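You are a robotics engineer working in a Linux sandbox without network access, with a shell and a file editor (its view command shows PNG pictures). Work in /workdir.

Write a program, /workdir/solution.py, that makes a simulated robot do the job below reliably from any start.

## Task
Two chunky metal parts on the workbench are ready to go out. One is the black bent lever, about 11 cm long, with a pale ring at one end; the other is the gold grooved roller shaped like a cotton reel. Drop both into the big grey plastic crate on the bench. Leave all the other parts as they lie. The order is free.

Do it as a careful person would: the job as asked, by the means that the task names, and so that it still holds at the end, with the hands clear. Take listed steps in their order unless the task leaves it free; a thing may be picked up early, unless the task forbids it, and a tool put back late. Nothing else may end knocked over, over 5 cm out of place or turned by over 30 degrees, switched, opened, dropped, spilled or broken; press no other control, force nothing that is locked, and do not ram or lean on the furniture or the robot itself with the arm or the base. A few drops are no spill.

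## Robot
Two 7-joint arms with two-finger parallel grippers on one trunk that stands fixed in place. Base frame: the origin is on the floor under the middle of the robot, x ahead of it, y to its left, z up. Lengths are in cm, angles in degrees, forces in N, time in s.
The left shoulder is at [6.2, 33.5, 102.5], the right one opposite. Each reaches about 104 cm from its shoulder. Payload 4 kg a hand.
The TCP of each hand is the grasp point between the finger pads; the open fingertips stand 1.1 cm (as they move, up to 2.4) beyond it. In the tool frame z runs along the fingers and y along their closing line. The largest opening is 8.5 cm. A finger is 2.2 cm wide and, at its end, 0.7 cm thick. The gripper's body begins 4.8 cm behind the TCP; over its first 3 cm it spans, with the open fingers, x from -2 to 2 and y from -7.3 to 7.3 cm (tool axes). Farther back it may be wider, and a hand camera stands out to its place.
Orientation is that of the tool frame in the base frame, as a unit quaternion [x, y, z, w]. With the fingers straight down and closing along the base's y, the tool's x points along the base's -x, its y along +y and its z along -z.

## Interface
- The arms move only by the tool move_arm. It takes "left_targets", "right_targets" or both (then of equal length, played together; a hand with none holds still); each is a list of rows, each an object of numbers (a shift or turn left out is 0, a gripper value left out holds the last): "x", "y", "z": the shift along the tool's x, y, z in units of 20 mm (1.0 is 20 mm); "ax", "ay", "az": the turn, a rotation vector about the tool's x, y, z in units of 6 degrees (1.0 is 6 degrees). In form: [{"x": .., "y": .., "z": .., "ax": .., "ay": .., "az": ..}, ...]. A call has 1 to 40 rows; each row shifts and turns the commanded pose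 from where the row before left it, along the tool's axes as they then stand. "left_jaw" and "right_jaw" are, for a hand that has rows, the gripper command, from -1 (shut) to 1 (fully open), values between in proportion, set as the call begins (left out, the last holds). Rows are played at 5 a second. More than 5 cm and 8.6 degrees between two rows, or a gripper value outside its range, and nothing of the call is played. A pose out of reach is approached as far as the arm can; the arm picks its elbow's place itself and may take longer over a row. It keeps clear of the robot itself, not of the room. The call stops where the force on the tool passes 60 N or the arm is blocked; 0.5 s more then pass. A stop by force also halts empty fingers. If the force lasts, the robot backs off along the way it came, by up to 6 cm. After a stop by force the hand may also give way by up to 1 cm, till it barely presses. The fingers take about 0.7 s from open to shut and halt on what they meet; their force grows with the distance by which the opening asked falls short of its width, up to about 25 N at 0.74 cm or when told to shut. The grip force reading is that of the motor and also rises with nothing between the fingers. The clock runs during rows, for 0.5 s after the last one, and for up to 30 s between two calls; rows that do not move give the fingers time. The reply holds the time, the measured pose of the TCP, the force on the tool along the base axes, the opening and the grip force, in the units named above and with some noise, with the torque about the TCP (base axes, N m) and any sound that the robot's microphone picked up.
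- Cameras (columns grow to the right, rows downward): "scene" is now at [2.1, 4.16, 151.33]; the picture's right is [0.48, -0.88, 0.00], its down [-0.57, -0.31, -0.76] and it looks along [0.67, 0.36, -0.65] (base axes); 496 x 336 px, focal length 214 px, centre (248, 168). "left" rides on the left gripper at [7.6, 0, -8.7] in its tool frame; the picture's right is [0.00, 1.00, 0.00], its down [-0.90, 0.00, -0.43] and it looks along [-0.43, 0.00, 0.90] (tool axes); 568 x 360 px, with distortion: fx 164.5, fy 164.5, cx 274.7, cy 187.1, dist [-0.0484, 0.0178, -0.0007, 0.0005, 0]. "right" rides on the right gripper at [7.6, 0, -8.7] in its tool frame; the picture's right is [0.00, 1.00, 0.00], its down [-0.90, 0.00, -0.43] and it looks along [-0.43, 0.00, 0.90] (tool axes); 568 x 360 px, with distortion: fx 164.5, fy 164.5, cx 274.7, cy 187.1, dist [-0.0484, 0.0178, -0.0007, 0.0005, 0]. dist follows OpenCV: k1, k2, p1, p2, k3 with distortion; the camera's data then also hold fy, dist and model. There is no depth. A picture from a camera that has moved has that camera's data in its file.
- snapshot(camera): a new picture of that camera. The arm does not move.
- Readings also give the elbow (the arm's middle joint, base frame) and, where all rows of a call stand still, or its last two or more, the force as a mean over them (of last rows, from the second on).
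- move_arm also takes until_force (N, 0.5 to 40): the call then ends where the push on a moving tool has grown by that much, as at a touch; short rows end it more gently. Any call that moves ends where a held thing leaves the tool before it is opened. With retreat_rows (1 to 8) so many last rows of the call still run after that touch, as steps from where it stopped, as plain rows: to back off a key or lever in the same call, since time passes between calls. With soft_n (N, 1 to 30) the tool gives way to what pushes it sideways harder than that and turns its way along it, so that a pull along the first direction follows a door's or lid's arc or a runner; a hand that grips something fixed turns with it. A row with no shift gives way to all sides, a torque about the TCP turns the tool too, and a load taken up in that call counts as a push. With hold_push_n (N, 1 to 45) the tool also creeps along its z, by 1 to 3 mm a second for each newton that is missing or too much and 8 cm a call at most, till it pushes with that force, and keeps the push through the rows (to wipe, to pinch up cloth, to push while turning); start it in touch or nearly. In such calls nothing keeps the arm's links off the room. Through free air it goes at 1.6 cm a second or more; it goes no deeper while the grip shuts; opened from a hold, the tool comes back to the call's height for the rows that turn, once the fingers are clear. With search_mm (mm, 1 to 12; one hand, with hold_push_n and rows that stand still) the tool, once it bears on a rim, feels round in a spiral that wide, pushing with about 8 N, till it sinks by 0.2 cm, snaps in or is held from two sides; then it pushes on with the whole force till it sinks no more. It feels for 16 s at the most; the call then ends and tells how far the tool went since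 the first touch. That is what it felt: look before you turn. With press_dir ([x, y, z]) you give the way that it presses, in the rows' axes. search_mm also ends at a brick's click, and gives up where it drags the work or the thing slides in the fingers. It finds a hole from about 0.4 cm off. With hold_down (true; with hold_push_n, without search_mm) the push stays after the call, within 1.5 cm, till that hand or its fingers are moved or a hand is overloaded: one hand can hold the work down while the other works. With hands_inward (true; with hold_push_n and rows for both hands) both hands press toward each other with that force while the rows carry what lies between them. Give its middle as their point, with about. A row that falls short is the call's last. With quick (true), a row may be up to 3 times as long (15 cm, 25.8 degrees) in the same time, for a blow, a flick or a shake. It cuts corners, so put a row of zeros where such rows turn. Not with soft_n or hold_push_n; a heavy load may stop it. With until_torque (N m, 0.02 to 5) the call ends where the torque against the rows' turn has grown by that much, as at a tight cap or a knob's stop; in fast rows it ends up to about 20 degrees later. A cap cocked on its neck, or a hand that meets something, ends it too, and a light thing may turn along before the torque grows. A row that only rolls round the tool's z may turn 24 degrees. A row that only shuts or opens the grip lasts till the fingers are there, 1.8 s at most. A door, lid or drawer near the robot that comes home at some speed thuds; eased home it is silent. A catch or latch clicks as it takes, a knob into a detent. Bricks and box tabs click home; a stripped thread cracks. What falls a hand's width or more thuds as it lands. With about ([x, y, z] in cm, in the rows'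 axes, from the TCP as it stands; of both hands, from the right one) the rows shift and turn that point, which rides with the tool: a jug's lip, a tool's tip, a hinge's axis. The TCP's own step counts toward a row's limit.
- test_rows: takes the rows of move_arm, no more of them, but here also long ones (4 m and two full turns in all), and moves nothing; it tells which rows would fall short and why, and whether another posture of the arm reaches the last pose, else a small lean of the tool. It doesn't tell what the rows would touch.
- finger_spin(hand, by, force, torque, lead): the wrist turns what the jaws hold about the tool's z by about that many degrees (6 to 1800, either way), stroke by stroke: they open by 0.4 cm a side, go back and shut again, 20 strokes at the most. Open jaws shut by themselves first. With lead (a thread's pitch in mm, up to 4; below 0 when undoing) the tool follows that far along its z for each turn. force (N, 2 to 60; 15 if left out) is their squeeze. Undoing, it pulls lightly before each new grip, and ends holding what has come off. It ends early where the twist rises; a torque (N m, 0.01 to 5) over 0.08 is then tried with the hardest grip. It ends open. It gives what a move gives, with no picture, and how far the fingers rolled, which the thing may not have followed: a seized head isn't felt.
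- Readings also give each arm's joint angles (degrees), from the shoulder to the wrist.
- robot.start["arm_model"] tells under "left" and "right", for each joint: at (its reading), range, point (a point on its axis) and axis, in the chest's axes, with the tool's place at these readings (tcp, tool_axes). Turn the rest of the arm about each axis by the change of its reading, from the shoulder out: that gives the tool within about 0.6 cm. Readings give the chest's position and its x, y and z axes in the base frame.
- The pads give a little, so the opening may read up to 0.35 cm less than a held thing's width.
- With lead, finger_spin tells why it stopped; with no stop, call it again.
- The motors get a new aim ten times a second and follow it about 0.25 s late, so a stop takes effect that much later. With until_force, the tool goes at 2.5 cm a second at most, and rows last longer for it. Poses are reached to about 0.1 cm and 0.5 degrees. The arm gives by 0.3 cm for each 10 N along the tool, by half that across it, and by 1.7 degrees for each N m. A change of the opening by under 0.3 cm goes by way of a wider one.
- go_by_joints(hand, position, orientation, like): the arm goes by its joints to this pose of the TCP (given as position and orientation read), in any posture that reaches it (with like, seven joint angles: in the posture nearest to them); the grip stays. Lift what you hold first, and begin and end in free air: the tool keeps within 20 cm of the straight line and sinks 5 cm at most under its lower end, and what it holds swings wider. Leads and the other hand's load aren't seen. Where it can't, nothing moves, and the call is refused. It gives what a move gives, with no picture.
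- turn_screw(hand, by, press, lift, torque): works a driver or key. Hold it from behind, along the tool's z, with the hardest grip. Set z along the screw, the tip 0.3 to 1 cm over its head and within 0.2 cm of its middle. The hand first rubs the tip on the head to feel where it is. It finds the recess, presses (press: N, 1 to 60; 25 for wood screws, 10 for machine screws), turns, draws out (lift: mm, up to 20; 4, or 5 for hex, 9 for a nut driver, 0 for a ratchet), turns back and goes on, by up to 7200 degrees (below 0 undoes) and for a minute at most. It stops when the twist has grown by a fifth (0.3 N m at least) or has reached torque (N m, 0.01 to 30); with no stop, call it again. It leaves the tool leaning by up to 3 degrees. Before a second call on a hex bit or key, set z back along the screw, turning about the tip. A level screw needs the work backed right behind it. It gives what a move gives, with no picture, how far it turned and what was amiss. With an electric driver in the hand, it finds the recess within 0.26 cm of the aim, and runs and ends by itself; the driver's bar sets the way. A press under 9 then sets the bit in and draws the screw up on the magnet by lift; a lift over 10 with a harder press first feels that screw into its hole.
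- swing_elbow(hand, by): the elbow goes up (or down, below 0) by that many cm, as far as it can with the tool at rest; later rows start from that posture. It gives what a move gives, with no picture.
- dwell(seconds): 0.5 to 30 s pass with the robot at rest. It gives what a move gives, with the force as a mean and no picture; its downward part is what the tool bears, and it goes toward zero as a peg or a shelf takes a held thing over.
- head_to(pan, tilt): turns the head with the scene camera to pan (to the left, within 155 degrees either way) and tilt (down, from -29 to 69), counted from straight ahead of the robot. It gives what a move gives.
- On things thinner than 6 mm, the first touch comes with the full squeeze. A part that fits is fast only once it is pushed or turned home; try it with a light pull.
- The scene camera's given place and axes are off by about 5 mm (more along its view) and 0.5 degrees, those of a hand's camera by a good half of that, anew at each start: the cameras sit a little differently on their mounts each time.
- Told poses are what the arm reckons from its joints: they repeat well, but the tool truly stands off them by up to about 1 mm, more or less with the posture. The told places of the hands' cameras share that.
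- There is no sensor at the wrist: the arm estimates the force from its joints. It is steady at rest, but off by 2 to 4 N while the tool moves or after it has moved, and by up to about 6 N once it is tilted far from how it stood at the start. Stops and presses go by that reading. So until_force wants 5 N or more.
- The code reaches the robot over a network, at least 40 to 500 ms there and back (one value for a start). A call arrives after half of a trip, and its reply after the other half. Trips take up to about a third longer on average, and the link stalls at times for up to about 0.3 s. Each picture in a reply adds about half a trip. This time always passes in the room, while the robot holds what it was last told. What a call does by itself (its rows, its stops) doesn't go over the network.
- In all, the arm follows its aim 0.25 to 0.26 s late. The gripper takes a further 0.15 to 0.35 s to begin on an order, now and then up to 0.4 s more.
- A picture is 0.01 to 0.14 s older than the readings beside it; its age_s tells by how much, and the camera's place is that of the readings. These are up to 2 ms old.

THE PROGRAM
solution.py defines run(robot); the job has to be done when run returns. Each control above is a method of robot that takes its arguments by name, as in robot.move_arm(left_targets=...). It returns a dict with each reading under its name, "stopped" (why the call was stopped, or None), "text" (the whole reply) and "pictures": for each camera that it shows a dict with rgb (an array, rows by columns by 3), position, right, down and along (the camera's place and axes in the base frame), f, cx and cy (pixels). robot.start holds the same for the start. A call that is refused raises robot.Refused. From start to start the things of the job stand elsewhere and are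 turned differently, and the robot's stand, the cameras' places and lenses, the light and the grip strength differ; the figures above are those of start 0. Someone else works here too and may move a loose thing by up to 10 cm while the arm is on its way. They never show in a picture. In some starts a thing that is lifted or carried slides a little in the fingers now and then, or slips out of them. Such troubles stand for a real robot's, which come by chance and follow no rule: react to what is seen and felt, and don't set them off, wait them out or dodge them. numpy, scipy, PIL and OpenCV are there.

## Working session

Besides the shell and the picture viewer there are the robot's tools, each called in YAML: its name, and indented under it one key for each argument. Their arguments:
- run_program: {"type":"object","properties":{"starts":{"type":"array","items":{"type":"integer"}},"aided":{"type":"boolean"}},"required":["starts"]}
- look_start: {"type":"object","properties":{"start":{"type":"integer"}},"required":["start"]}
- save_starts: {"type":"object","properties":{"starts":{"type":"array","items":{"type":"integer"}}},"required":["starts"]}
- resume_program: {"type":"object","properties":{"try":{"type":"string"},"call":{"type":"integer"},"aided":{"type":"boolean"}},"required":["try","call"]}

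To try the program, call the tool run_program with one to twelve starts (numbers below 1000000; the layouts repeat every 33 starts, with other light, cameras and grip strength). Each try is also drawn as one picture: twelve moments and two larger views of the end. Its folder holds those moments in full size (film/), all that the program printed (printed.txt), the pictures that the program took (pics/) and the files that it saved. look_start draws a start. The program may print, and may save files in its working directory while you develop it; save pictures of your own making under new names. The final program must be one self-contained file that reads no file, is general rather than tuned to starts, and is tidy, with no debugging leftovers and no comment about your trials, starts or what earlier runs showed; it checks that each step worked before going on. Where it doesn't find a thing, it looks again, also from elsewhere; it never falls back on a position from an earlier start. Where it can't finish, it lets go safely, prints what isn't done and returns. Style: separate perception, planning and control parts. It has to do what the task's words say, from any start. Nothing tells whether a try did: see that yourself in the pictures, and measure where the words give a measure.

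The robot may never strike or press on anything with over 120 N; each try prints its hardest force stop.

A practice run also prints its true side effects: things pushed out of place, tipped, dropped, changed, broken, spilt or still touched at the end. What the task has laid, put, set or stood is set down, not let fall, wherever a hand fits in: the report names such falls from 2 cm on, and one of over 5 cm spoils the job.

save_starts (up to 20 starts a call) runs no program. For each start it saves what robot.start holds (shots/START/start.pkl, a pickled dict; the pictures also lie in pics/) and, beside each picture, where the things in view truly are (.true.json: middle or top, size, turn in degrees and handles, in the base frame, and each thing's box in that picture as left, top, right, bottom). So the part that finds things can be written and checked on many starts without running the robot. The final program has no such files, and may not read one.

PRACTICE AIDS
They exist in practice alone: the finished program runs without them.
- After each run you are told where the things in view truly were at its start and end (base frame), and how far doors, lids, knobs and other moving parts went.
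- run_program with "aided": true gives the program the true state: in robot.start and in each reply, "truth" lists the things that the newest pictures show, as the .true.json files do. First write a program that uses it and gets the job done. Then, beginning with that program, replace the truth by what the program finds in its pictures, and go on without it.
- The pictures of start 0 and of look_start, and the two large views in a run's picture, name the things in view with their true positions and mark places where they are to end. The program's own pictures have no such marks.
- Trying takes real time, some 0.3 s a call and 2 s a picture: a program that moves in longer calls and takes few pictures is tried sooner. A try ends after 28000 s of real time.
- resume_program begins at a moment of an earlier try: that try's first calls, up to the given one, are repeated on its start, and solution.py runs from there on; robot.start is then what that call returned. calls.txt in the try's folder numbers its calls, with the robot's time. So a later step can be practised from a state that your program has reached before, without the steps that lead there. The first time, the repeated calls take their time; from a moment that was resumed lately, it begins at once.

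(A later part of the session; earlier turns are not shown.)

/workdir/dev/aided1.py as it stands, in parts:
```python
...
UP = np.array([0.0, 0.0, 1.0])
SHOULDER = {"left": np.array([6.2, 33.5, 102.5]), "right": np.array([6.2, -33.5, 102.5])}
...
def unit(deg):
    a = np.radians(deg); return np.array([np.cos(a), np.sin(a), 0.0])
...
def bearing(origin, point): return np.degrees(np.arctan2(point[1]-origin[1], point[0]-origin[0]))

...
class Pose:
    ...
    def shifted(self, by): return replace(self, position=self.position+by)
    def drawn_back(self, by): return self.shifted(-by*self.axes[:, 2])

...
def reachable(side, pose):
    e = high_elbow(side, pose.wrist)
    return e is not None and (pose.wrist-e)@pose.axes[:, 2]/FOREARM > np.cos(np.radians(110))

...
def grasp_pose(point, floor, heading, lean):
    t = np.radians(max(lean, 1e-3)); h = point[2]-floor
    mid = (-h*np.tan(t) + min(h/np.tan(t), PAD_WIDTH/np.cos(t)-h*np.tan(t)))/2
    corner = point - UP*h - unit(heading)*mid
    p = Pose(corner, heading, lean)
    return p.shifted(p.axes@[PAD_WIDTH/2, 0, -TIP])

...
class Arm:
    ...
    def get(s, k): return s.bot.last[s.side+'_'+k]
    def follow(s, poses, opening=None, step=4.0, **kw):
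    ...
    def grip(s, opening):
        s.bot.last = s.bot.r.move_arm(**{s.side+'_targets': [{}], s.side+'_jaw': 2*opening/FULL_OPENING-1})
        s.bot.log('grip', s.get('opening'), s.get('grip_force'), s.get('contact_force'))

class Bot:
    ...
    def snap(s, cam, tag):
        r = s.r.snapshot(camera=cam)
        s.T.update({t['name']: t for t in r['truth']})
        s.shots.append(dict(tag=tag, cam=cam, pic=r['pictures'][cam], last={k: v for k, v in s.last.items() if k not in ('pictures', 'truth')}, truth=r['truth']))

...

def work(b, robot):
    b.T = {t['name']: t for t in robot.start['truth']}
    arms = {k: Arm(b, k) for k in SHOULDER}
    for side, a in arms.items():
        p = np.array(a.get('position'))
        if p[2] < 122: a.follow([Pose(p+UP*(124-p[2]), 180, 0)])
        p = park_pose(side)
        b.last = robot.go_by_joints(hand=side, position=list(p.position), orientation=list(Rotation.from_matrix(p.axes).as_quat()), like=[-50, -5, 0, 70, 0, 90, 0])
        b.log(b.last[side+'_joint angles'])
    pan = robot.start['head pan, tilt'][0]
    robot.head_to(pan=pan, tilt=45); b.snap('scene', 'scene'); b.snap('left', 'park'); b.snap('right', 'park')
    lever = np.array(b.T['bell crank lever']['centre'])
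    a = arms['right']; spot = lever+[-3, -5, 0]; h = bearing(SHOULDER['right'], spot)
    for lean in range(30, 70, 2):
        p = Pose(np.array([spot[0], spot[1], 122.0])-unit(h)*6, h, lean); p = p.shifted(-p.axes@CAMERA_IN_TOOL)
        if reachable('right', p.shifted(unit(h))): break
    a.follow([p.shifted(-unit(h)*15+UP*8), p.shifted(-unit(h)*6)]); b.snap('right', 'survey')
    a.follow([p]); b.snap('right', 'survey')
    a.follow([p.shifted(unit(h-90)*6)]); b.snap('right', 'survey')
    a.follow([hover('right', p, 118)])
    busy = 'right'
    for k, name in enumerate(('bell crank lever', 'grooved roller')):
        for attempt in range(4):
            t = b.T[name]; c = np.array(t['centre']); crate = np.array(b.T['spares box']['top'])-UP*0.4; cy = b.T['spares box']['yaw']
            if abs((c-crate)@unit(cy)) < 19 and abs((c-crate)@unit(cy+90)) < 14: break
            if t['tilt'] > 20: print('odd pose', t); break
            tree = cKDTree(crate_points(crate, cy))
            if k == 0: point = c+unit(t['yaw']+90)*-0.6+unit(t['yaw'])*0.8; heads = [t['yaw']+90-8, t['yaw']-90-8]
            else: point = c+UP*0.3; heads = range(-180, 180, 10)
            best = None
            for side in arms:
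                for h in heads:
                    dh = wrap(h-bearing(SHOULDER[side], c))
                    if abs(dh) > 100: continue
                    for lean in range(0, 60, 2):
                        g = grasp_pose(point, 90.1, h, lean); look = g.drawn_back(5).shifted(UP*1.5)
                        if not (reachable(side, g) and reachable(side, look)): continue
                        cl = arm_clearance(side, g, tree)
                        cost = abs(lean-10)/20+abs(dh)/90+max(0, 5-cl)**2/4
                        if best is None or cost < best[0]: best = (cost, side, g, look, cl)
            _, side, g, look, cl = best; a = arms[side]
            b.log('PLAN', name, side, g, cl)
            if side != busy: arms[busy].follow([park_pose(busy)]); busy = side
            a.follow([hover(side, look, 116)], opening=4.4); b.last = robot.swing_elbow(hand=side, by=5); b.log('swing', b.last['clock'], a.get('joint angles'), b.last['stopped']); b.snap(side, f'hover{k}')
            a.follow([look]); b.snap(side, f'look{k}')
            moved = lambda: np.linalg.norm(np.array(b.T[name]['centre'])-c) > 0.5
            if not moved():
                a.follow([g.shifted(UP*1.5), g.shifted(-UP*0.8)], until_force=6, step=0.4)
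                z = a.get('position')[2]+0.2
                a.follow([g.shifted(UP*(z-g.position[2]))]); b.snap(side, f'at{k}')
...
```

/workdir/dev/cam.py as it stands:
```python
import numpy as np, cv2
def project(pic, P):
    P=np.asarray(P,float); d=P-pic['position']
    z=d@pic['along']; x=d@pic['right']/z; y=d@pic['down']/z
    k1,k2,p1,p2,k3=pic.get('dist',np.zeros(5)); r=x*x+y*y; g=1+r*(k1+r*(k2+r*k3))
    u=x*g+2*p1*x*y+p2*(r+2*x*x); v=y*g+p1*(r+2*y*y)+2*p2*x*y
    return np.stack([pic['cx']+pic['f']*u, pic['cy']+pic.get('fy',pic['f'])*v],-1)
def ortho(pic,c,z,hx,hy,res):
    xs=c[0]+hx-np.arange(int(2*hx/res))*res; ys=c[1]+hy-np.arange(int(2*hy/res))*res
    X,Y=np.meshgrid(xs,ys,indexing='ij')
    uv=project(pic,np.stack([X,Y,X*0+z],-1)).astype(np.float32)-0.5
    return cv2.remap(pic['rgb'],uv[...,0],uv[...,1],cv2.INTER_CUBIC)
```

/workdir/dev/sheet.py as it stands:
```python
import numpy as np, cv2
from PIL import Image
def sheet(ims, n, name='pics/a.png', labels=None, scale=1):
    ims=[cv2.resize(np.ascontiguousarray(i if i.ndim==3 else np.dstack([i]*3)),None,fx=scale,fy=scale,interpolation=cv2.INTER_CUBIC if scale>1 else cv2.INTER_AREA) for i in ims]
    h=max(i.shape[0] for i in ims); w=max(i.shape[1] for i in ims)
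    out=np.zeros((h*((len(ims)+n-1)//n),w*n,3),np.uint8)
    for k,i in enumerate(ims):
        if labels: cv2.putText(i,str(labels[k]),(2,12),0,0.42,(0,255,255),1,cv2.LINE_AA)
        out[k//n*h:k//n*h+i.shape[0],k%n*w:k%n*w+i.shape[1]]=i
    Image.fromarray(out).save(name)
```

```bash
cd /workdir; grep -B1 -A1 swing runs/007_start31/log.txt | cut -c1-200; python3 -c "
import sys; sys.path.insert(0,'dev')
from sheet import *; from cam import *; import pickle
A=pickle.load(open('runs/007_start31/shots.pkl','rb'))
ims=[];L=[]
for s in A:
    t=[t for t in s['truth'] if t['name']=='bell crank lever']
    if s['tag'] in ('lost0','hover1','look1','at1','lift1','over1','done1'):
        print(s['tag'],t,s['pic']['position'])
        c=np.array(t[0]['centre']) if t else c
        ims.append(ortho(s['pic'],c,91.5,7,7,0.033)); L.append(s['tag'])
sheet(ims,4,labels=L)
"
```

```text
left [ 69.2  -1.2 116. ] -8 28 err [0.17 0.1  0.13] t 37.6 J3 -41.8 dE [ 3.8  3.7 -1.6] open 4.45 None []
swing 39.7 [32.0, 43.4, -4.4, 27.5, 15.2, 83.7, -25.2] None
left [78.4 -2.5 98.6] -8 28 err [ 0.   -0.06  0.06] t 42.3 J3 -3.7 dE [ 0.5  0.6 -0.1] open 4.45 None []
--
right [ 68.2  -2.2 116. ] 20 22 err [-0.07 -0.18  0.07] t 69.3 J3 -37.1 dE [ 2.6 -3.8 -0.8] open 4.4 None []
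swing 70.6 [20.8, 44.3, -30.1, 26.3, 27.9, 90.5, -13.7] None
right [72.1 -0.7 99. ] 20 14 err [-0.05  0.06  0.01] t 73.2 J3 -27.7 dE [ 2.1 -3.4 -1. ] open 4.4 None []
lost0 [{'name': 'bell crank lever', 'centre': [71.0, -3.5, 91.9], 'size': [3.6, 10.6, 2.8], 'yaw': -34.0, 'tilt': 42, 'foot_top_z': [88.0, 95.8]}] [ 70.87  -1.53 129.28]
hover1 [{'name': 'bell crank lever', 'centre': [71.0, -3.5, 91.9], 'size': [3.6, 10.6, 2.8], 'yaw': -34.0, 'tilt': 42, 'foot_top_z': [88.0, 95.8]}] [ 71.68  -1.07 127.03]
look1 [{'name': 'bell crank lever', 'centre': [71.0, -3.5, 91.9], 'size': [3.6, 10.6, 2.8], 'yaw': -34.0, 'tilt': 42, 'foot_top_z': [88.0, 95.8]}] [ 77.12   1.08 109.29]
at1 [{'name': 'bell crank lever', 'centre': [70.9, -3.4, 91.9], 'size': [3.6, 10.6, 2.8], 'yaw': -35.0, 'tilt': 42, 'foot_top_z': [88.0, 95.8]}] [ 78.29   1.41 102.79]
lift1 [{'name': 'bell crank lever', 'centre': [69.1, -3.6, 91.7], 'size': [3.6, 10.6, 2.8], 'yaw': 174.0, 'tilt': 102, 'foot_top_z': [88.5, 94.8]}] [ 77.17   0.97 109.11]
over1 [{'name': 'bell crank lever', 'centre': [69.1, -3.6, 91.7], 'size': [3.6, 10.6, 2.8], 'yaw': 174.0, 'tilt': 102, 'foot_top_z': [88.5, 94.8]}] [ 54.56  19.91 128.91]
done1 [{'name': 'bell crank lever', 'centre': [69.1, -3.6, 91.7], 'size': [3.6, 10.6, 2.8], 'yaw': 174.0, 'tilt': 102, 'foot_top_z': [88.5, 94.8]}] [ 54.51  19.82 129.  ]
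```

View /workdir/pics/a.png

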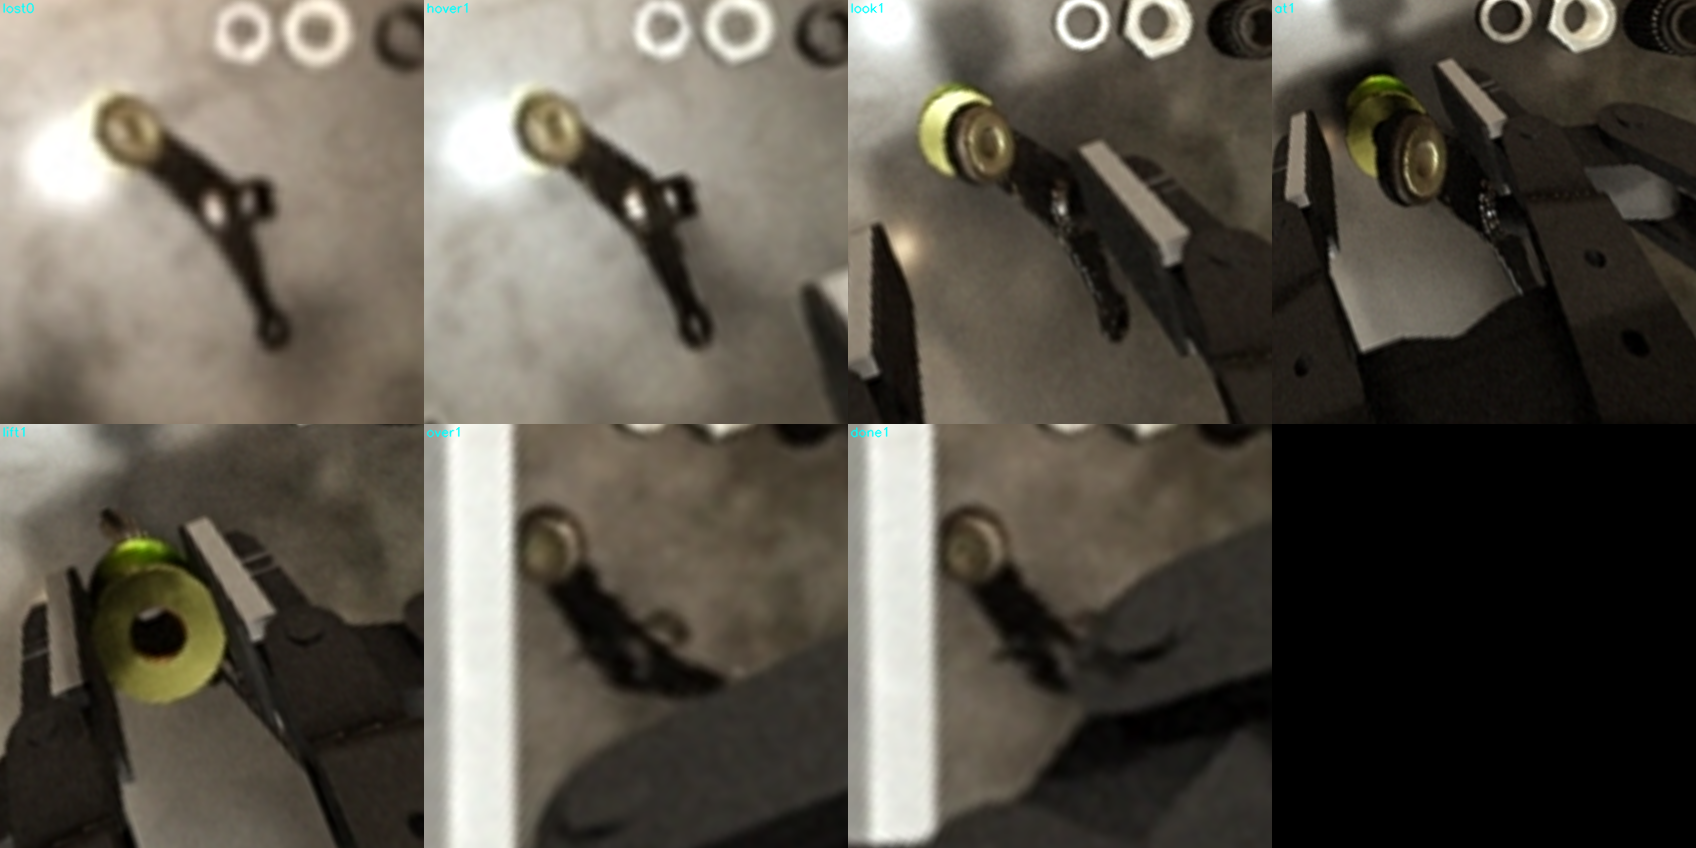

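```bash
cd /workdir; python3 - <<'EOF'
s=open('dev/aided1.py').read()
s=s[:s.index('def work(')]+open('dev/cam.py').read()+'''
def work(b, robot):
    b.T = {t['name']: t for t in robot.start['truth']}
    rng = np.random.default_rng(int(abs(robot.start['head pan, tilt'][0])*10))
    side='right'; a = Arm(b, side)
    p = np.array(a.get('position'))
    if p[2] < 122: a.follow([Pose(p+UP*(124-p[2]), 180, 0)])
    p = Pose(np.array([58., -15, 116]), 18, 25)
    b.last = robot.go_by_joints(hand=side, position=list(p.position), orientation=list(Rotation.from_matrix(p.axes).as_quat()), like=[18, 15, 0, 70, 0, 90, 0])
    b.snap(side, 'first')
    for k, name in enumerate(('bell crank lever', 'grooved roller')):
        home = np.array([60., -18, 0]) if k == 0 else np.array([60., -2, 0])
        for n in range(11 if k == 0 else 6):
            c = np.array(b.T[name]['centre'])
            if c[2] < 85: break
            h = bearing(SHOULDER[side], c)
            for off in ([-6, 0, 19], [0, 0, 19], [0, -6, 19]):
                a.follow([Pose(c+off-unit(h)*3, h, 30)], opening=8.5); b.snap(side, f'drop{k}_{n}')
            c = np.array(b.T[name]['centre'])
            if k == 0:
                D = 0
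                for s in b.shots[-3:]:
                    o = cv2.cvtColor(ortho(s['pic'], c, 91.3, 8, 8, 0.1), cv2.COLOR_RGB2GRAY)
                    D = D+(o < 0.6*cv2.medianBlur(o, 51))
                sc = []
                for ang in range(0, 180, 5):
                    P = np.array([unit(ang)*u+unit(ang+90)*v for u in np.arange(-5, 5, .2) for v in (-.8, -.4, 0, .4, .8)])
                    sc.append(D[(80-P[:, 0]*10).astype(int), (80-P[:, 1]*10).astype(int)].sum())
                h = h+(np.argmax(sc)*5-h+90) % 180-90 if n else -8
            for lean in range(4, 50, 2):
                g = grasp_pose(c, 90.1, h, lean); look = g.drawn_back(5).shifted(UP*1.5)
                if reachable(side, look): break
            a.follow([look], opening=6.5 if n else 4.4); b.snap(side, f'dlook{k}_{n}')
            a.follow([g.shifted(UP*1.5), g.shifted(UP*0.1)], until_force=6, step=0.5); b.snap(side, f'dat{k}_{n}')
            t = b.T[name]
            a.grip(0); w = a.get('opening')
            a.follow([look])
            print(k, n, t['centre'], t['yaw'], t['tilt'], round(h), w, a.get('opening'))
            a.follow([look.shifted(UP*3), Pose(home+UP*(rng.uniform(101, 116) if k == 0 else 97), rng.uniform(-20, 50), rng.uniform(10, 60) if k == 0 else 62)])
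            a.grip(8.5); b.last = robot.dwell(seconds=2)
            a.follow([Pose(home+UP*116, 18, 25)]); b.snap(side, f'fell{k}_{n}')
'''
open('solution.py','w').write(s); open('dev/drops.py','w').write(s)
EOF
```

```text
(no output)
```

run_program:
  starts: [26,27,59,60]
  aided: true

```text
start 26: the program ran to its end; ended at 448 s after 291 calls; force stops 0; side effects: rubber bush was pushed out of place; picture: runs/008_start26/film.png
truly, at the start (base frame, cm): bell crank lever middle [82.1, -2.1, 91.1], turned -90.0 degrees; spares box top [59.0, 29.0, 90.4], turned -90.0 degrees; grooved roller middle [75.4, -25.4, 91.0], turned 167.0 degrees; grey tote middle [59.0, 29.0, 99.0], turned -90.0 degrees
truly, at the end (base frame, cm): bell crank lever middle [75.1, -5.9, 91.2], turned 139.0 degrees; spares box top [59.0, 29.2, 90.4], turned -90.0 degrees; grooved roller middle [67.9, 3.2, 91.0], turned -145.0 degrees; 22 mm lock nut middle [77.1, -7.0, 90.5], turned -12.0 degrees; ribbed rubber bush middle [76.9, -10.0, 90.8], turned -72.0 degrees; ribbed rubber bush middle [76.8, -14.9, 90.8], turned -91.0 degrees; 10 mm nylon spacer middle [81.4, -7.1, 90.5], turned -90.0 degrees; ribbed rubber bush middle [80.2, -12.6, 90.8], turned -83.0 degrees; nylon end cap middle [81.5, -9.5, 90.6], turned -90.0 degrees; grey tote middle [59.0, 29.2, 99.0], turned -90.0 degrees; square slide pad middle [85.3, -6.7, 90.4], turned -86.0 degrees; scuffed nylon washer middle [85.1, -10.1, 90.1], turned -90.0 degrees; gold coil spring end middle [91.1, -1.6, 95.9], slid to -0.0 (shut 0.0, open 3.9); lipped nylon washer middle [84.9, -13.1, 90.1], turned -90.0 degrees; big ball stud middle [85.1, -15.0, 90.7], turned -87.0 degrees; small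 ball stud middle [85.5, -16.2, 90.5], turned -78.0 degrees
truly, parts that move: blue coil spring end slides from 0 (shut) to 34 (open) mm: -0 at the start, -0 to -0 on the way, -0 at the end; gold coil spring end slides from 0 (shut) to 39 (open) mm: -0 at the start, -0 to -0 on the way, -0 at the end; tester power button slides from 0 (shut) to 3 (open) mm: -0 at the start, -0 to -0 on the way, -0 at the end; tester reset button slides from 0 (shut) to 3 (open) mm: -0 at the start, -0 to -0 on the way, -0 at the end; silver coil spring end slides from 0 (shut) to 36 (open) mm: -0 at the start, -0 to -0 on the way, -0 at the end; tester platen slides from 0 (shut) to 56 (open) mm: 0 at the start, 0 to 0 on the way, 0 at the end; tester hand wheel turns from 0 (shut) to 1008 (open) degrees: 0 at the start, 0 to 0 on the way, 0 at the end
0 0 [82.1, -2.1, 91.1] -90.0 15 -8 2.35 2.35
0 1 [57.0, -16.2, 91.1] -106.0 15 -25 2.4 2.4
0 2 [63.5, -29.2, 91.3] -125.0 163 -25 2.43 2.43
0 3 [73.3, -13.8, 91.1] 127.0 15 45 1.57 1.57
0 4 [69.5, -16.0, 91.1] -63.0 137 30 2.89 2.89
0 5 [70.1, -15.8, 91.3] -80.0 163 20 2.43 2.43
0 6 [54.5, -26.7, 91.3] 20.0 9 5 1.57 1.57
0 7 [74.4, -33.0, 91.1] 70.0 15 -25 2.4 2.4
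0 8 [66.1, -5.0, 91.1] -15.0 137 80 2.89 2.89
0 9 [75.1, -5.9, 91.2] 139.0 11 110 0.0 0.0
0 10 [75.1, -5.9, 91.2] 139.0 11 105 0.0 0.0
1 0 [75.5, -25.5, 91.0] 167.0 0 7 2.65 2.65
1 1 [60.9, -0.7, 91.0] 170.0 0 31 2.65 2.65
1 2 [66.1, -4.8, 91.0] 114.0 0 26 2.65 2.65
1 3 [55.4, 3.1, 91.0] 28.0 180 37 0.0 0.0
1 4 [55.4, 3.1, 91.0] 28.0 180 37 2.65 2.65
1 5 [69.3, 0.3, 91.0] -147.0 0 28 2.65 2.65

start 27: the program ran to its end; ended at 507 s after 292 calls; force stops 0; side effects: rubber bush was pushed out of place; picture: runs/008_start27/film.png
truly, at the start (base frame, cm): bell crank lever middle [82.1, -2.1, 91.1], turned -90.0 degrees; spares box top [59.0, 29.0, 90.4], turned -90.0 degrees; grooved roller middle [73.2, 2.1, 91.0], turned -14.0 degrees; grey tote middle [59.0, 29.0, 99.0], turned -90.0 degrees
truly, at the end (base frame, cm): bell crank lever middle [78.8, -16.0, 91.1], turned 90.0 degrees; spares box top [59.1, 29.8, 90.4], turned -90.0 degrees; grooved roller middle [60.5, 4.0, 91.0], turned 0.0 degrees; spacer ring middle [77.1, -4.5, 90.3], turned -90.0 degrees; 22 mm lock nut middle [77.1, -7.0, 90.5], turned -12.0 degrees; ribbed rubber bush middle [76.9, -10.1, 90.8], turned -70.0 degrees; ribbed rubber bush middle [76.8, -12.7, 90.8], turned -43.0 degrees; 10 mm nylon spacer middle [81.4, -7.1, 90.5], turned -90.0 degrees; nylon end cap middle [81.5, -9.5, 90.6], turned -90.0 degrees; black flanged bush middle [82.0, -11.7, 90.4], turned -89.0 degrees; ribbed rubber bush middle [81.6, -14.0, 90.8], turned 176.0 degrees; square slide pad middle [85.3, -6.7, 90.4], turned -86.0 degrees; grey tote middle [59.1, 29.8, 99.0], turned -90.0 degrees; scuffed nylon washer middle [85.1, -10.1, 90.1], turned -90.0 degrees; gold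 coil spring end middle [91.1, -1.5, 95.9], slid to -0.0 (shut 0.0, open 3.9); lipped nylon washer middle [85.1, -13.0, 90.1], turned -90.0 degrees
truly, parts that move: blue coil spring end slides from 0 (shut) to 34 (open) mm: -0 at the start, -0 to -0 on the way, -0 at the end; gold coil spring end slides from 0 (shut) to 39 (open) mm: -0 at the start, -0 to -0 on the way, -0 at the end; tester power button slides from 0 (shut) to 3 (open) mm: -0 at the start, -0 to -0 on the way, -0 at the end; tester reset button slides from 0 (shut) to 3 (open) mm: -0 at the start, -0 to -0 on the way, -0 at the end; silver coil spring end slides from 0 (shut) to 36 (open) mm: -0 at the start, -0 to -0 on the way, -0 at the end
0 0 [82.1, -2.1, 91.1] -90.0 15 -8 2.37 2.37
0 1 [62.3, -28.1, 91.1] 42.0 137 -45 2.89 2.89
0 2 [59.9, -13.6, 91.8] -133.0 74 -10 2.77 2.77
0 3 [58.6, -3.2, 91.1] -75.0 15 20 2.41 2.41
0 4 [65.4, -18.9, 91.1] -159.0 137 -70 2.89 2.89
0 5 [58.9, -11.6, 91.7] -14.0 102 30 2.66 2.66
0 6 [67.3, -18.6, 91.1] 78.0 15 -25 2.41 2.37
0 7 [68.5, -23.0, 91.3] -148.0 163 -65 2.41 2.41
0 8 [62.2, -29.5, 91.1] 33.0 15 -50 2.41 2.37
0 9 [65.1, -11.4, 91.1] -160.0 15 -45 2.37 2.37
0 10 [50.8, -21.5, 91.7] 103.0 102 -30 2.66 2.66
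1 0 [73.2, 2.1, 91.0] -14.0 0 28 2.63 2.63
1 1 [61.8, -2.4, 91.4] -102.0 90 29 3.33 3.33
1 2 [61.6, -7.7, 91.0] -175.0 0 25 2.63 2.66
1 3 [70.1, -5.3, 91.4] 69.0 90 24 3.37 3.37
1 4 [63.0, -13.0, 91.0] -3.0 180 20 2.63 2.63
1 5 [60.5, 4.0, 91.0] 0.0 0 35 0.0 0.0

start 59: the program ran to its end; ended at 382 s after 291 calls; force stops 0; side effects: rubber bush was pushed out of place; picture: runs/008_start59/film.png
truly, at the start (base frame, cm): bell crank lever middle [82.1, -2.1, 91.1], turned -90.0 degrees; spares box top [59.0, 29.0, 90.4], turned -90.0 degrees; grooved roller middle [75.4, -25.4, 91.0], turned 167.0 degrees; grey tote middle [59.0, 29.0, 99.0], turned -90.0 degrees
truly, at the end (base frame, cm): bell crank lever middle [65.0, -8.4, 91.7], turned 16.0 degrees; spares box top [59.0, 29.1, 90.4], turned -90.0 degrees; grooved roller middle [61.1, -1.5, 91.4], turned 46.0 degrees; spacer ring middle [77.1, -4.5, 90.3], turned -90.0 degrees; 22 mm lock nut middle [77.1, -7.0, 90.5], turned -12.0 degrees; ribbed rubber bush middle [76.9, -10.1, 90.8], turned -70.0 degrees; ribbed rubber bush middle [77.8, -12.8, 90.8], turned -41.0 degrees; 10 mm nylon spacer middle [81.4, -7.1, 90.5], turned -90.0 degrees; nylon end cap middle [81.5, -9.5, 90.6], turned -90.0 degrees; ribbed rubber bush middle [78.2, -17.8, 90.9], turned -44.0 degrees; black flanged bush middle [82.0, -11.8, 90.4], turned -90.0 degrees; brown flanged bush middle [82.0, -13.4, 90.4], turned -20.0 degrees; grey tote middle [59.0, 29.1, 99.0], turned -90.0 degrees; square slide pad middle [85.3, -6.7, 90.4], turned -86.0 degrees; scuffed nylon washer middle [85.1, -10.1, 90.1], turned -90.0 degrees; gold coil spring end middle [91.1, -1.6, 95.9], slid to -0.0 (shut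 0.0, open 3.9)
truly, parts that move: blue coil spring end slides from 0 (shut) to 34 (open) mm: -0 at the start, -0 to -0 on the way, -0 at the end; gold coil spring end slides from 0 (shut) to 39 (open) mm: -0 at the start, -0 to -0 on the way, -0 at the end; tester power button slides from 0 (shut) to 3 (open) mm: -0 at the start, -0 to -0 on the way, -0 at the end; silver coil spring end slides from 0 (shut) to 36 (open) mm: -0 at the start, -0 to -0 on the way, -0 at the end; tester platen slides from 0 (shut) to 56 (open) mm: 0 at the start, 0 to 0 on the way, 0 at the end
0 0 [82.1, -2.1, 91.1] -90.0 15 -8 2.36 2.36
0 1 [58.1, -22.0, 91.1] -145.0 15 5 2.2 2.12
0 2 [54.9, -15.6, 91.2] -108.0 12 40 2.24 2.24
0 3 [51.7, -17.3, 91.1] -47.0 15 80 2.36 0.0
0 4 [48.5, -20.8, 91.1] 4.0 15 -70 2.4 0.44
0 5 [48.5, -23.9, 91.7] -114.0 102 -70 2.68 2.68
0 6 [72.5, -16.1, 91.1] 142.0 15 20 2.44 2.44
0 7 [58.4, -8.3, 91.1] -12.0 137 85 2.88 2.88
0 8 [59.4, -4.7, 91.7] 13.0 102 65 2.76 2.76
0 9 [65.6, 0.6, 91.7] 25.0 102 70 2.68 2.68
0 10 [65.5, -9.4, 91.8] 99.0 74 40 2.81 0.8
1 0 [75.4, -25.4, 91.0] 167.0 0 7 2.64 2.68
1 1 [61.5, 1.3, 91.0] -170.0 0 32 2.64 0.0
1 2 [61.4, 1.3, 91.4] -170.0 90 32 2.08 2.08
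1 3 [61.3, -2.1, 91.4] 176.0 90 30 2.12 2.12
1 4 [61.3, -1.6, 91.4] 27.0 90 30 2.08 2.08
1 5 [61.3, -1.7, 91.4] 12.0 90 30 2.12 2.12

start 60: the program ran to its end; ended at 398 s after 291 calls; force stops 0; side effects: none; picture: runs/008_start60/film.png
truly, at the start (base frame, cm): bell crank lever middle [82.1, -2.1, 91.1], turned -90.0 degrees; spares box top [59.0, 29.0, 90.4], turned -90.0 degrees; grooved roller middle [73.2, 2.1, 91.0], turned -14.0 degrees; grey tote middle [59.0, 29.0, 99.0], turned -90.0 degrees
truly, at the end (base frame, cm): bell crank lever middle [68.6, 3.5, 91.1], turned 179.0 degrees; spares box top [59.0, 29.0, 90.4], turned -90.0 degrees; grooved roller middle [61.0, -1.7, 91.4], turned 13.0 degrees; spacer ring middle [77.1, -4.5, 90.3], turned -90.0 degrees; 22 mm lock nut middle [77.1, -7.0, 90.5], turned -12.0 degrees; ribbed rubber bush middle [76.9, -10.1, 90.8], turned -69.0 degrees; ribbed rubber bush middle [76.8, -12.5, 90.8], turned -37.0 degrees; ribbed rubber bush middle [78.1, -14.2, 90.8], turned -89.0 degrees; 10 mm nylon spacer middle [81.4, -7.1, 90.5], turned -90.0 degrees; nylon end cap middle [81.5, -9.5, 90.6], turned -90.0 degrees; black flanged bush middle [82.0, -11.8, 90.4], turned -90.0 degrees; brown flanged bush middle [82.0, -13.4, 90.4], turned -20.0 degrees; grey tote middle [59.0, 29.0, 99.0], turned -90.0 degrees; square slide pad middle [85.3, -6.7, 90.4], turned -86.0 degrees; scuffed nylon washer middle [85.1, -10.1, 90.1], turned -90.0 degrees; gold coil spring end middle [91.1, -1.6, 95.9], slid to -0.0 (shut 0.0, open 3.9)
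truly, parts that move: blue coil spring end slides from 0 (shut) to 34 (open) mm: -0 at the start, -0 to -0 on the way, -0 at the end; gold coil spring end slides from 0 (shut) to 39 (open) mm: -0 at the start, -0 to -0 on the way, -0 at the end; tester power button slides from 0 (shut) to 3 (open) mm: -0 at the start, -0 to -0 on the way, -0 at the end; tester reset button slides from 0 (shut) to 3 (open) mm: -0 at the start, -0 to -0 on the way, -0 at the end; silver coil spring end slides from 0 (shut) to 36 (open) mm: -0 at the start, -0 to -0 on the way, -0 at the end; tester platen slides from 0 (shut) to 56 (open) mm: 0 at the start, 0 to 0 on the way, 0 at the end; gauge lifting lever turns from 0 (shut) to 42 (open) degrees: -0 at the start, -0 to -0 on the way, -0 at the end; press ram slides from 0 (shut) to 68 (open) mm: -0 at the start, -0 to -0 on the way, -0 at the end
0 0 [82.1, -2.1, 91.1] -90.0 15 -8 2.35 2.35
0 1 [54.3, -28.0, 91.3] 145.0 163 60 2.44 2.44
0 2 [65.8, -19.4, 91.1] -162.0 137 -75 2.93 2.93
0 3 [70.4, -16.2, 91.3] 171.0 10 -35 1.52 1.52
0 4 [66.7, -12.8, 91.3] 69.0 158 -10 2.44 2.44
0 5 [85.7, -22.6, 91.1] 119.0 15 20 2.31 2.31
0 6 [67.3, -16.7, 91.3] -78.0 160 30 2.44 2.44
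0 7 [73.2, -13.5, 91.7] 101.0 102 -30 2.53 2.53
0 8 [65.4, 3.0, 91.7] 35.0 102 90 0.0 0.0
0 9 [65.4, 3.0, 91.7] 35.0 102 90 0.0 0.0
0 10 [65.4, 3.0, 91.7] 35.0 102 80 0.0 0.0
1 0 [73.2, 2.1, 91.0] -14.0 0 28 2.64 2.64
1 1 [64.3, -2.3, 91.0] -62.0 0 28 2.64 2.64
1 2 [62.0, -1.5, 91.0] -77.0 0 30 2.64 2.64
1 3 [54.1, 2.4, 91.0] 180.0 180 37 2.64 2.64
1 4 [67.5, -4.8, 91.4] 38.0 90 25 2.09 2.09
1 5 [63.2, -0.8, 91.4] 18.0 90 30 2.09 2.09
```

```bash
cd /workdir; python3 -c "
import sys; sys.path.insert(0,'dev')
from sheet import *; from cam import *; import pickle
ims=[];L=[]
D={s:pickle.load(open(f'runs/008_start{s}/shots.pkl','rb')) for s in (26,27,59,60)}
for st,k,n in [(27,0,3),(27,0,2),(59,0,10),(27,0,5),(59,0,8),(27,0,1),(26,0,4),(26,0,2),(27,0,7)]:
  for tag in ('dlook','dat'):
    s=[s for s in D[st] if s['tag']==f'{tag}{k}_{n}'][0]
    t=[t for t in s['truth'] if t['name']==['bell crank lever','grooved roller'][k]][0]
    u,v=project(s['pic'],t['centre']).astype(int); r=55 if tag=='dlook' else 80
    ims.append(cv2.resize(s['pic']['rgb'][v-r:v+r,u-r:u+r],(300,300),interpolation=cv2.INTER_CUBIC)); L.append(f\"{st} {t['tilt']} {t['yaw']}\")
sheet(ims,6,labels=L)
"
```

```text
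(no output)
```

View /workdir/pics/a.png

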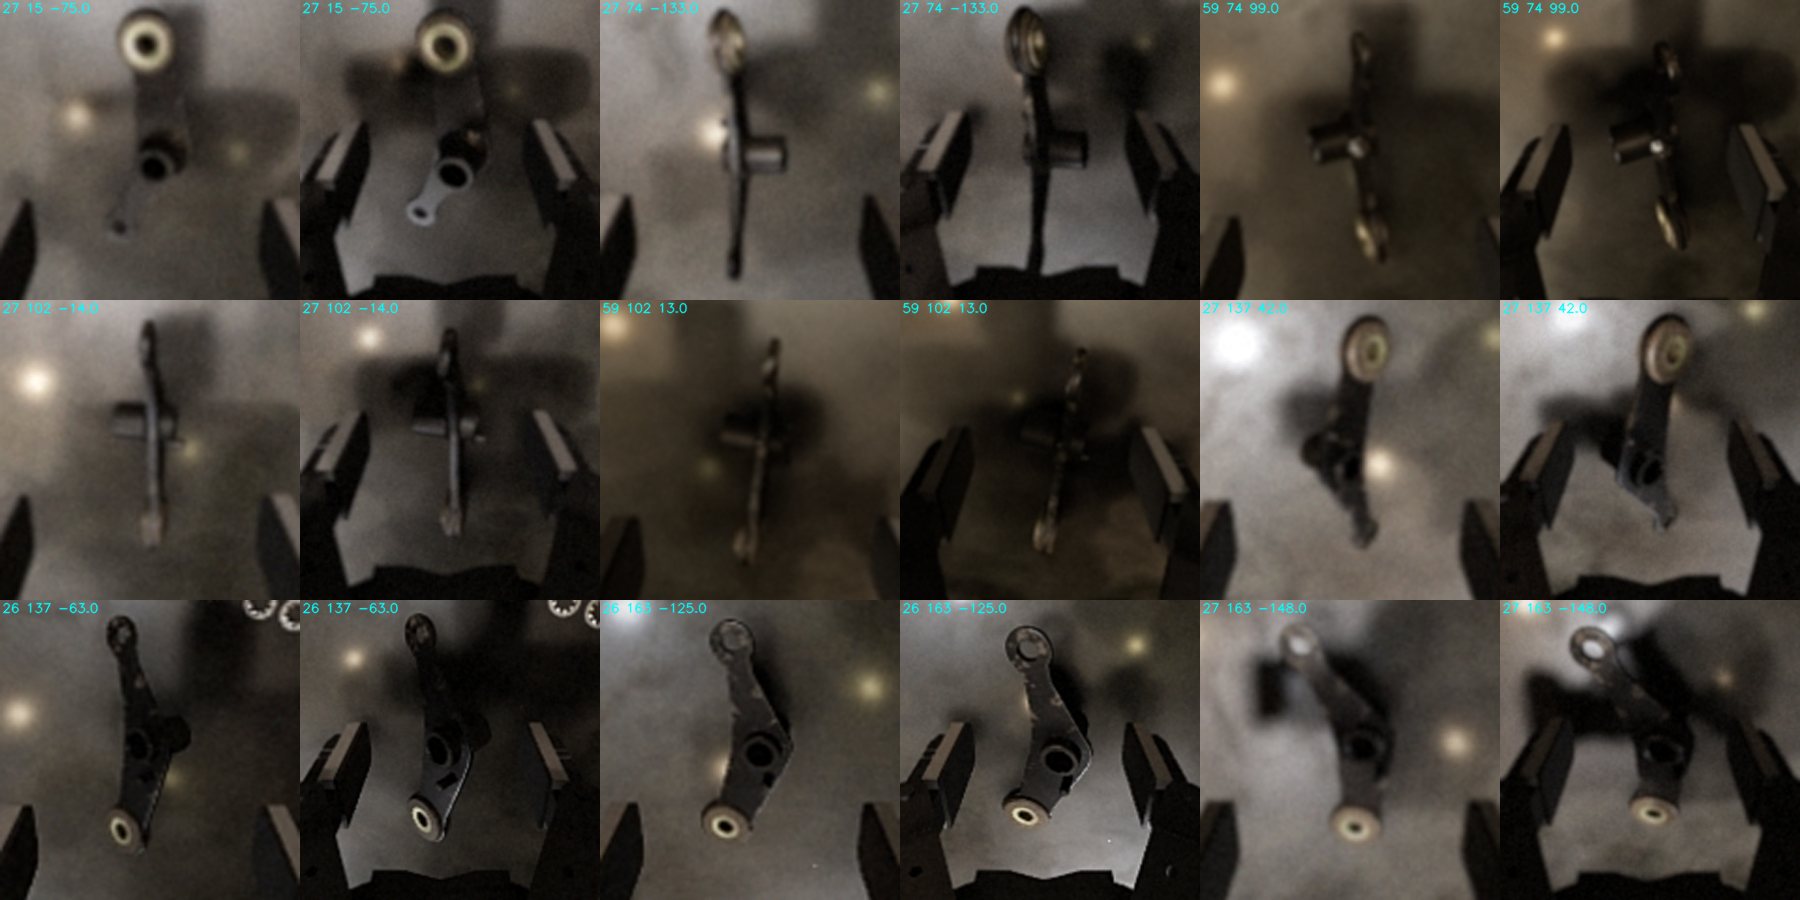

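```bash
cd /workdir; cat > dev/data.py <<'EOF'
import pickle, glob, re
def load(pat='runs/00[67]_start*'):
    out={}
    for d in sorted(glob.glob(pat)):
        try: out[d.split('/')[-1].replace('start','')]=pickle.load(open(d+'/shots.pkl','rb'))
        except FileNotFoundError: pass
    return out
def truth(s,name):
    t=[t for t in s['truth'] if name in t['name']]
    return t[0] if t else None
EOF
python3 -c "
import sys; sys.path.insert(0,'dev')
from sheet import *; from cam import *; from data import *
from scipy.spatial.transform import Rotation as R
D=load(); ims=[];L=[]
for k in list(D)[:16:3]:
  for tag in ('park','survey','look0'):
    s=[s for s in D[k] if s['tag']==tag]
    s=s[0] if s else D[k][2]
    c=s['cam']; A=R.from_quat(s['last'][c+'_orientation']).as_matrix(); p=np.array(s['last'][c+'_position']); o=s['last'][c+'_opening']
    tip=np.interp(o,[2.7,4.25,6.45,8.5],[2.37,2.21,1.77,1.07])
    if tag=='survey': print((s['pic']['position']-p)@A, s['pic']['along']@A)
    im=cv2.resize(s['pic']['rgb'][195:285,165:385],None,fx=2.7,fy=2.7,interpolation=cv2.INTER_CUBIC)
    for sg in (-1,1):
      for y in (0,0.75):
        for z in (0,3.75):
          u=(project(s['pic'],p+A@[1.1,sg*(o/2+y),tip-z])-[165,195])*2.7
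          cv2.circle(im,tuple(u.astype(int)),2,(255,0,0),-1)
    ims.append(im); L.append(k+c)
sheet(ims[:15],3,labels=L)
"
```

```text
[ 7.63012518 -0.05282549 -8.68675999] [-0.42981097 -0.00125373  0.90291072]
[ 7.58392565 -0.0153863  -8.70622392] [-4.28133543e-01  7.14641483e-04  9.03694428e-01]
[ 7.70655423 -0.02485397 -8.65584797] [-4.32440756e-01 -8.75629446e-05  9.01587003e-01]
[ 7.68013769 -0.04157982 -8.63922197] [-4.30260575e-01 -6.99729990e-04  9.02638764e-01]
[ 7.6519745   0.10631305 -8.66818227] [-4.30865114e-01  6.49299120e-04  9.02416784e-01]
[ 7.69603559  0.09673493 -8.64924728] [-4.31806557e-01 -3.70844836e-05  9.01994998e-01]
```

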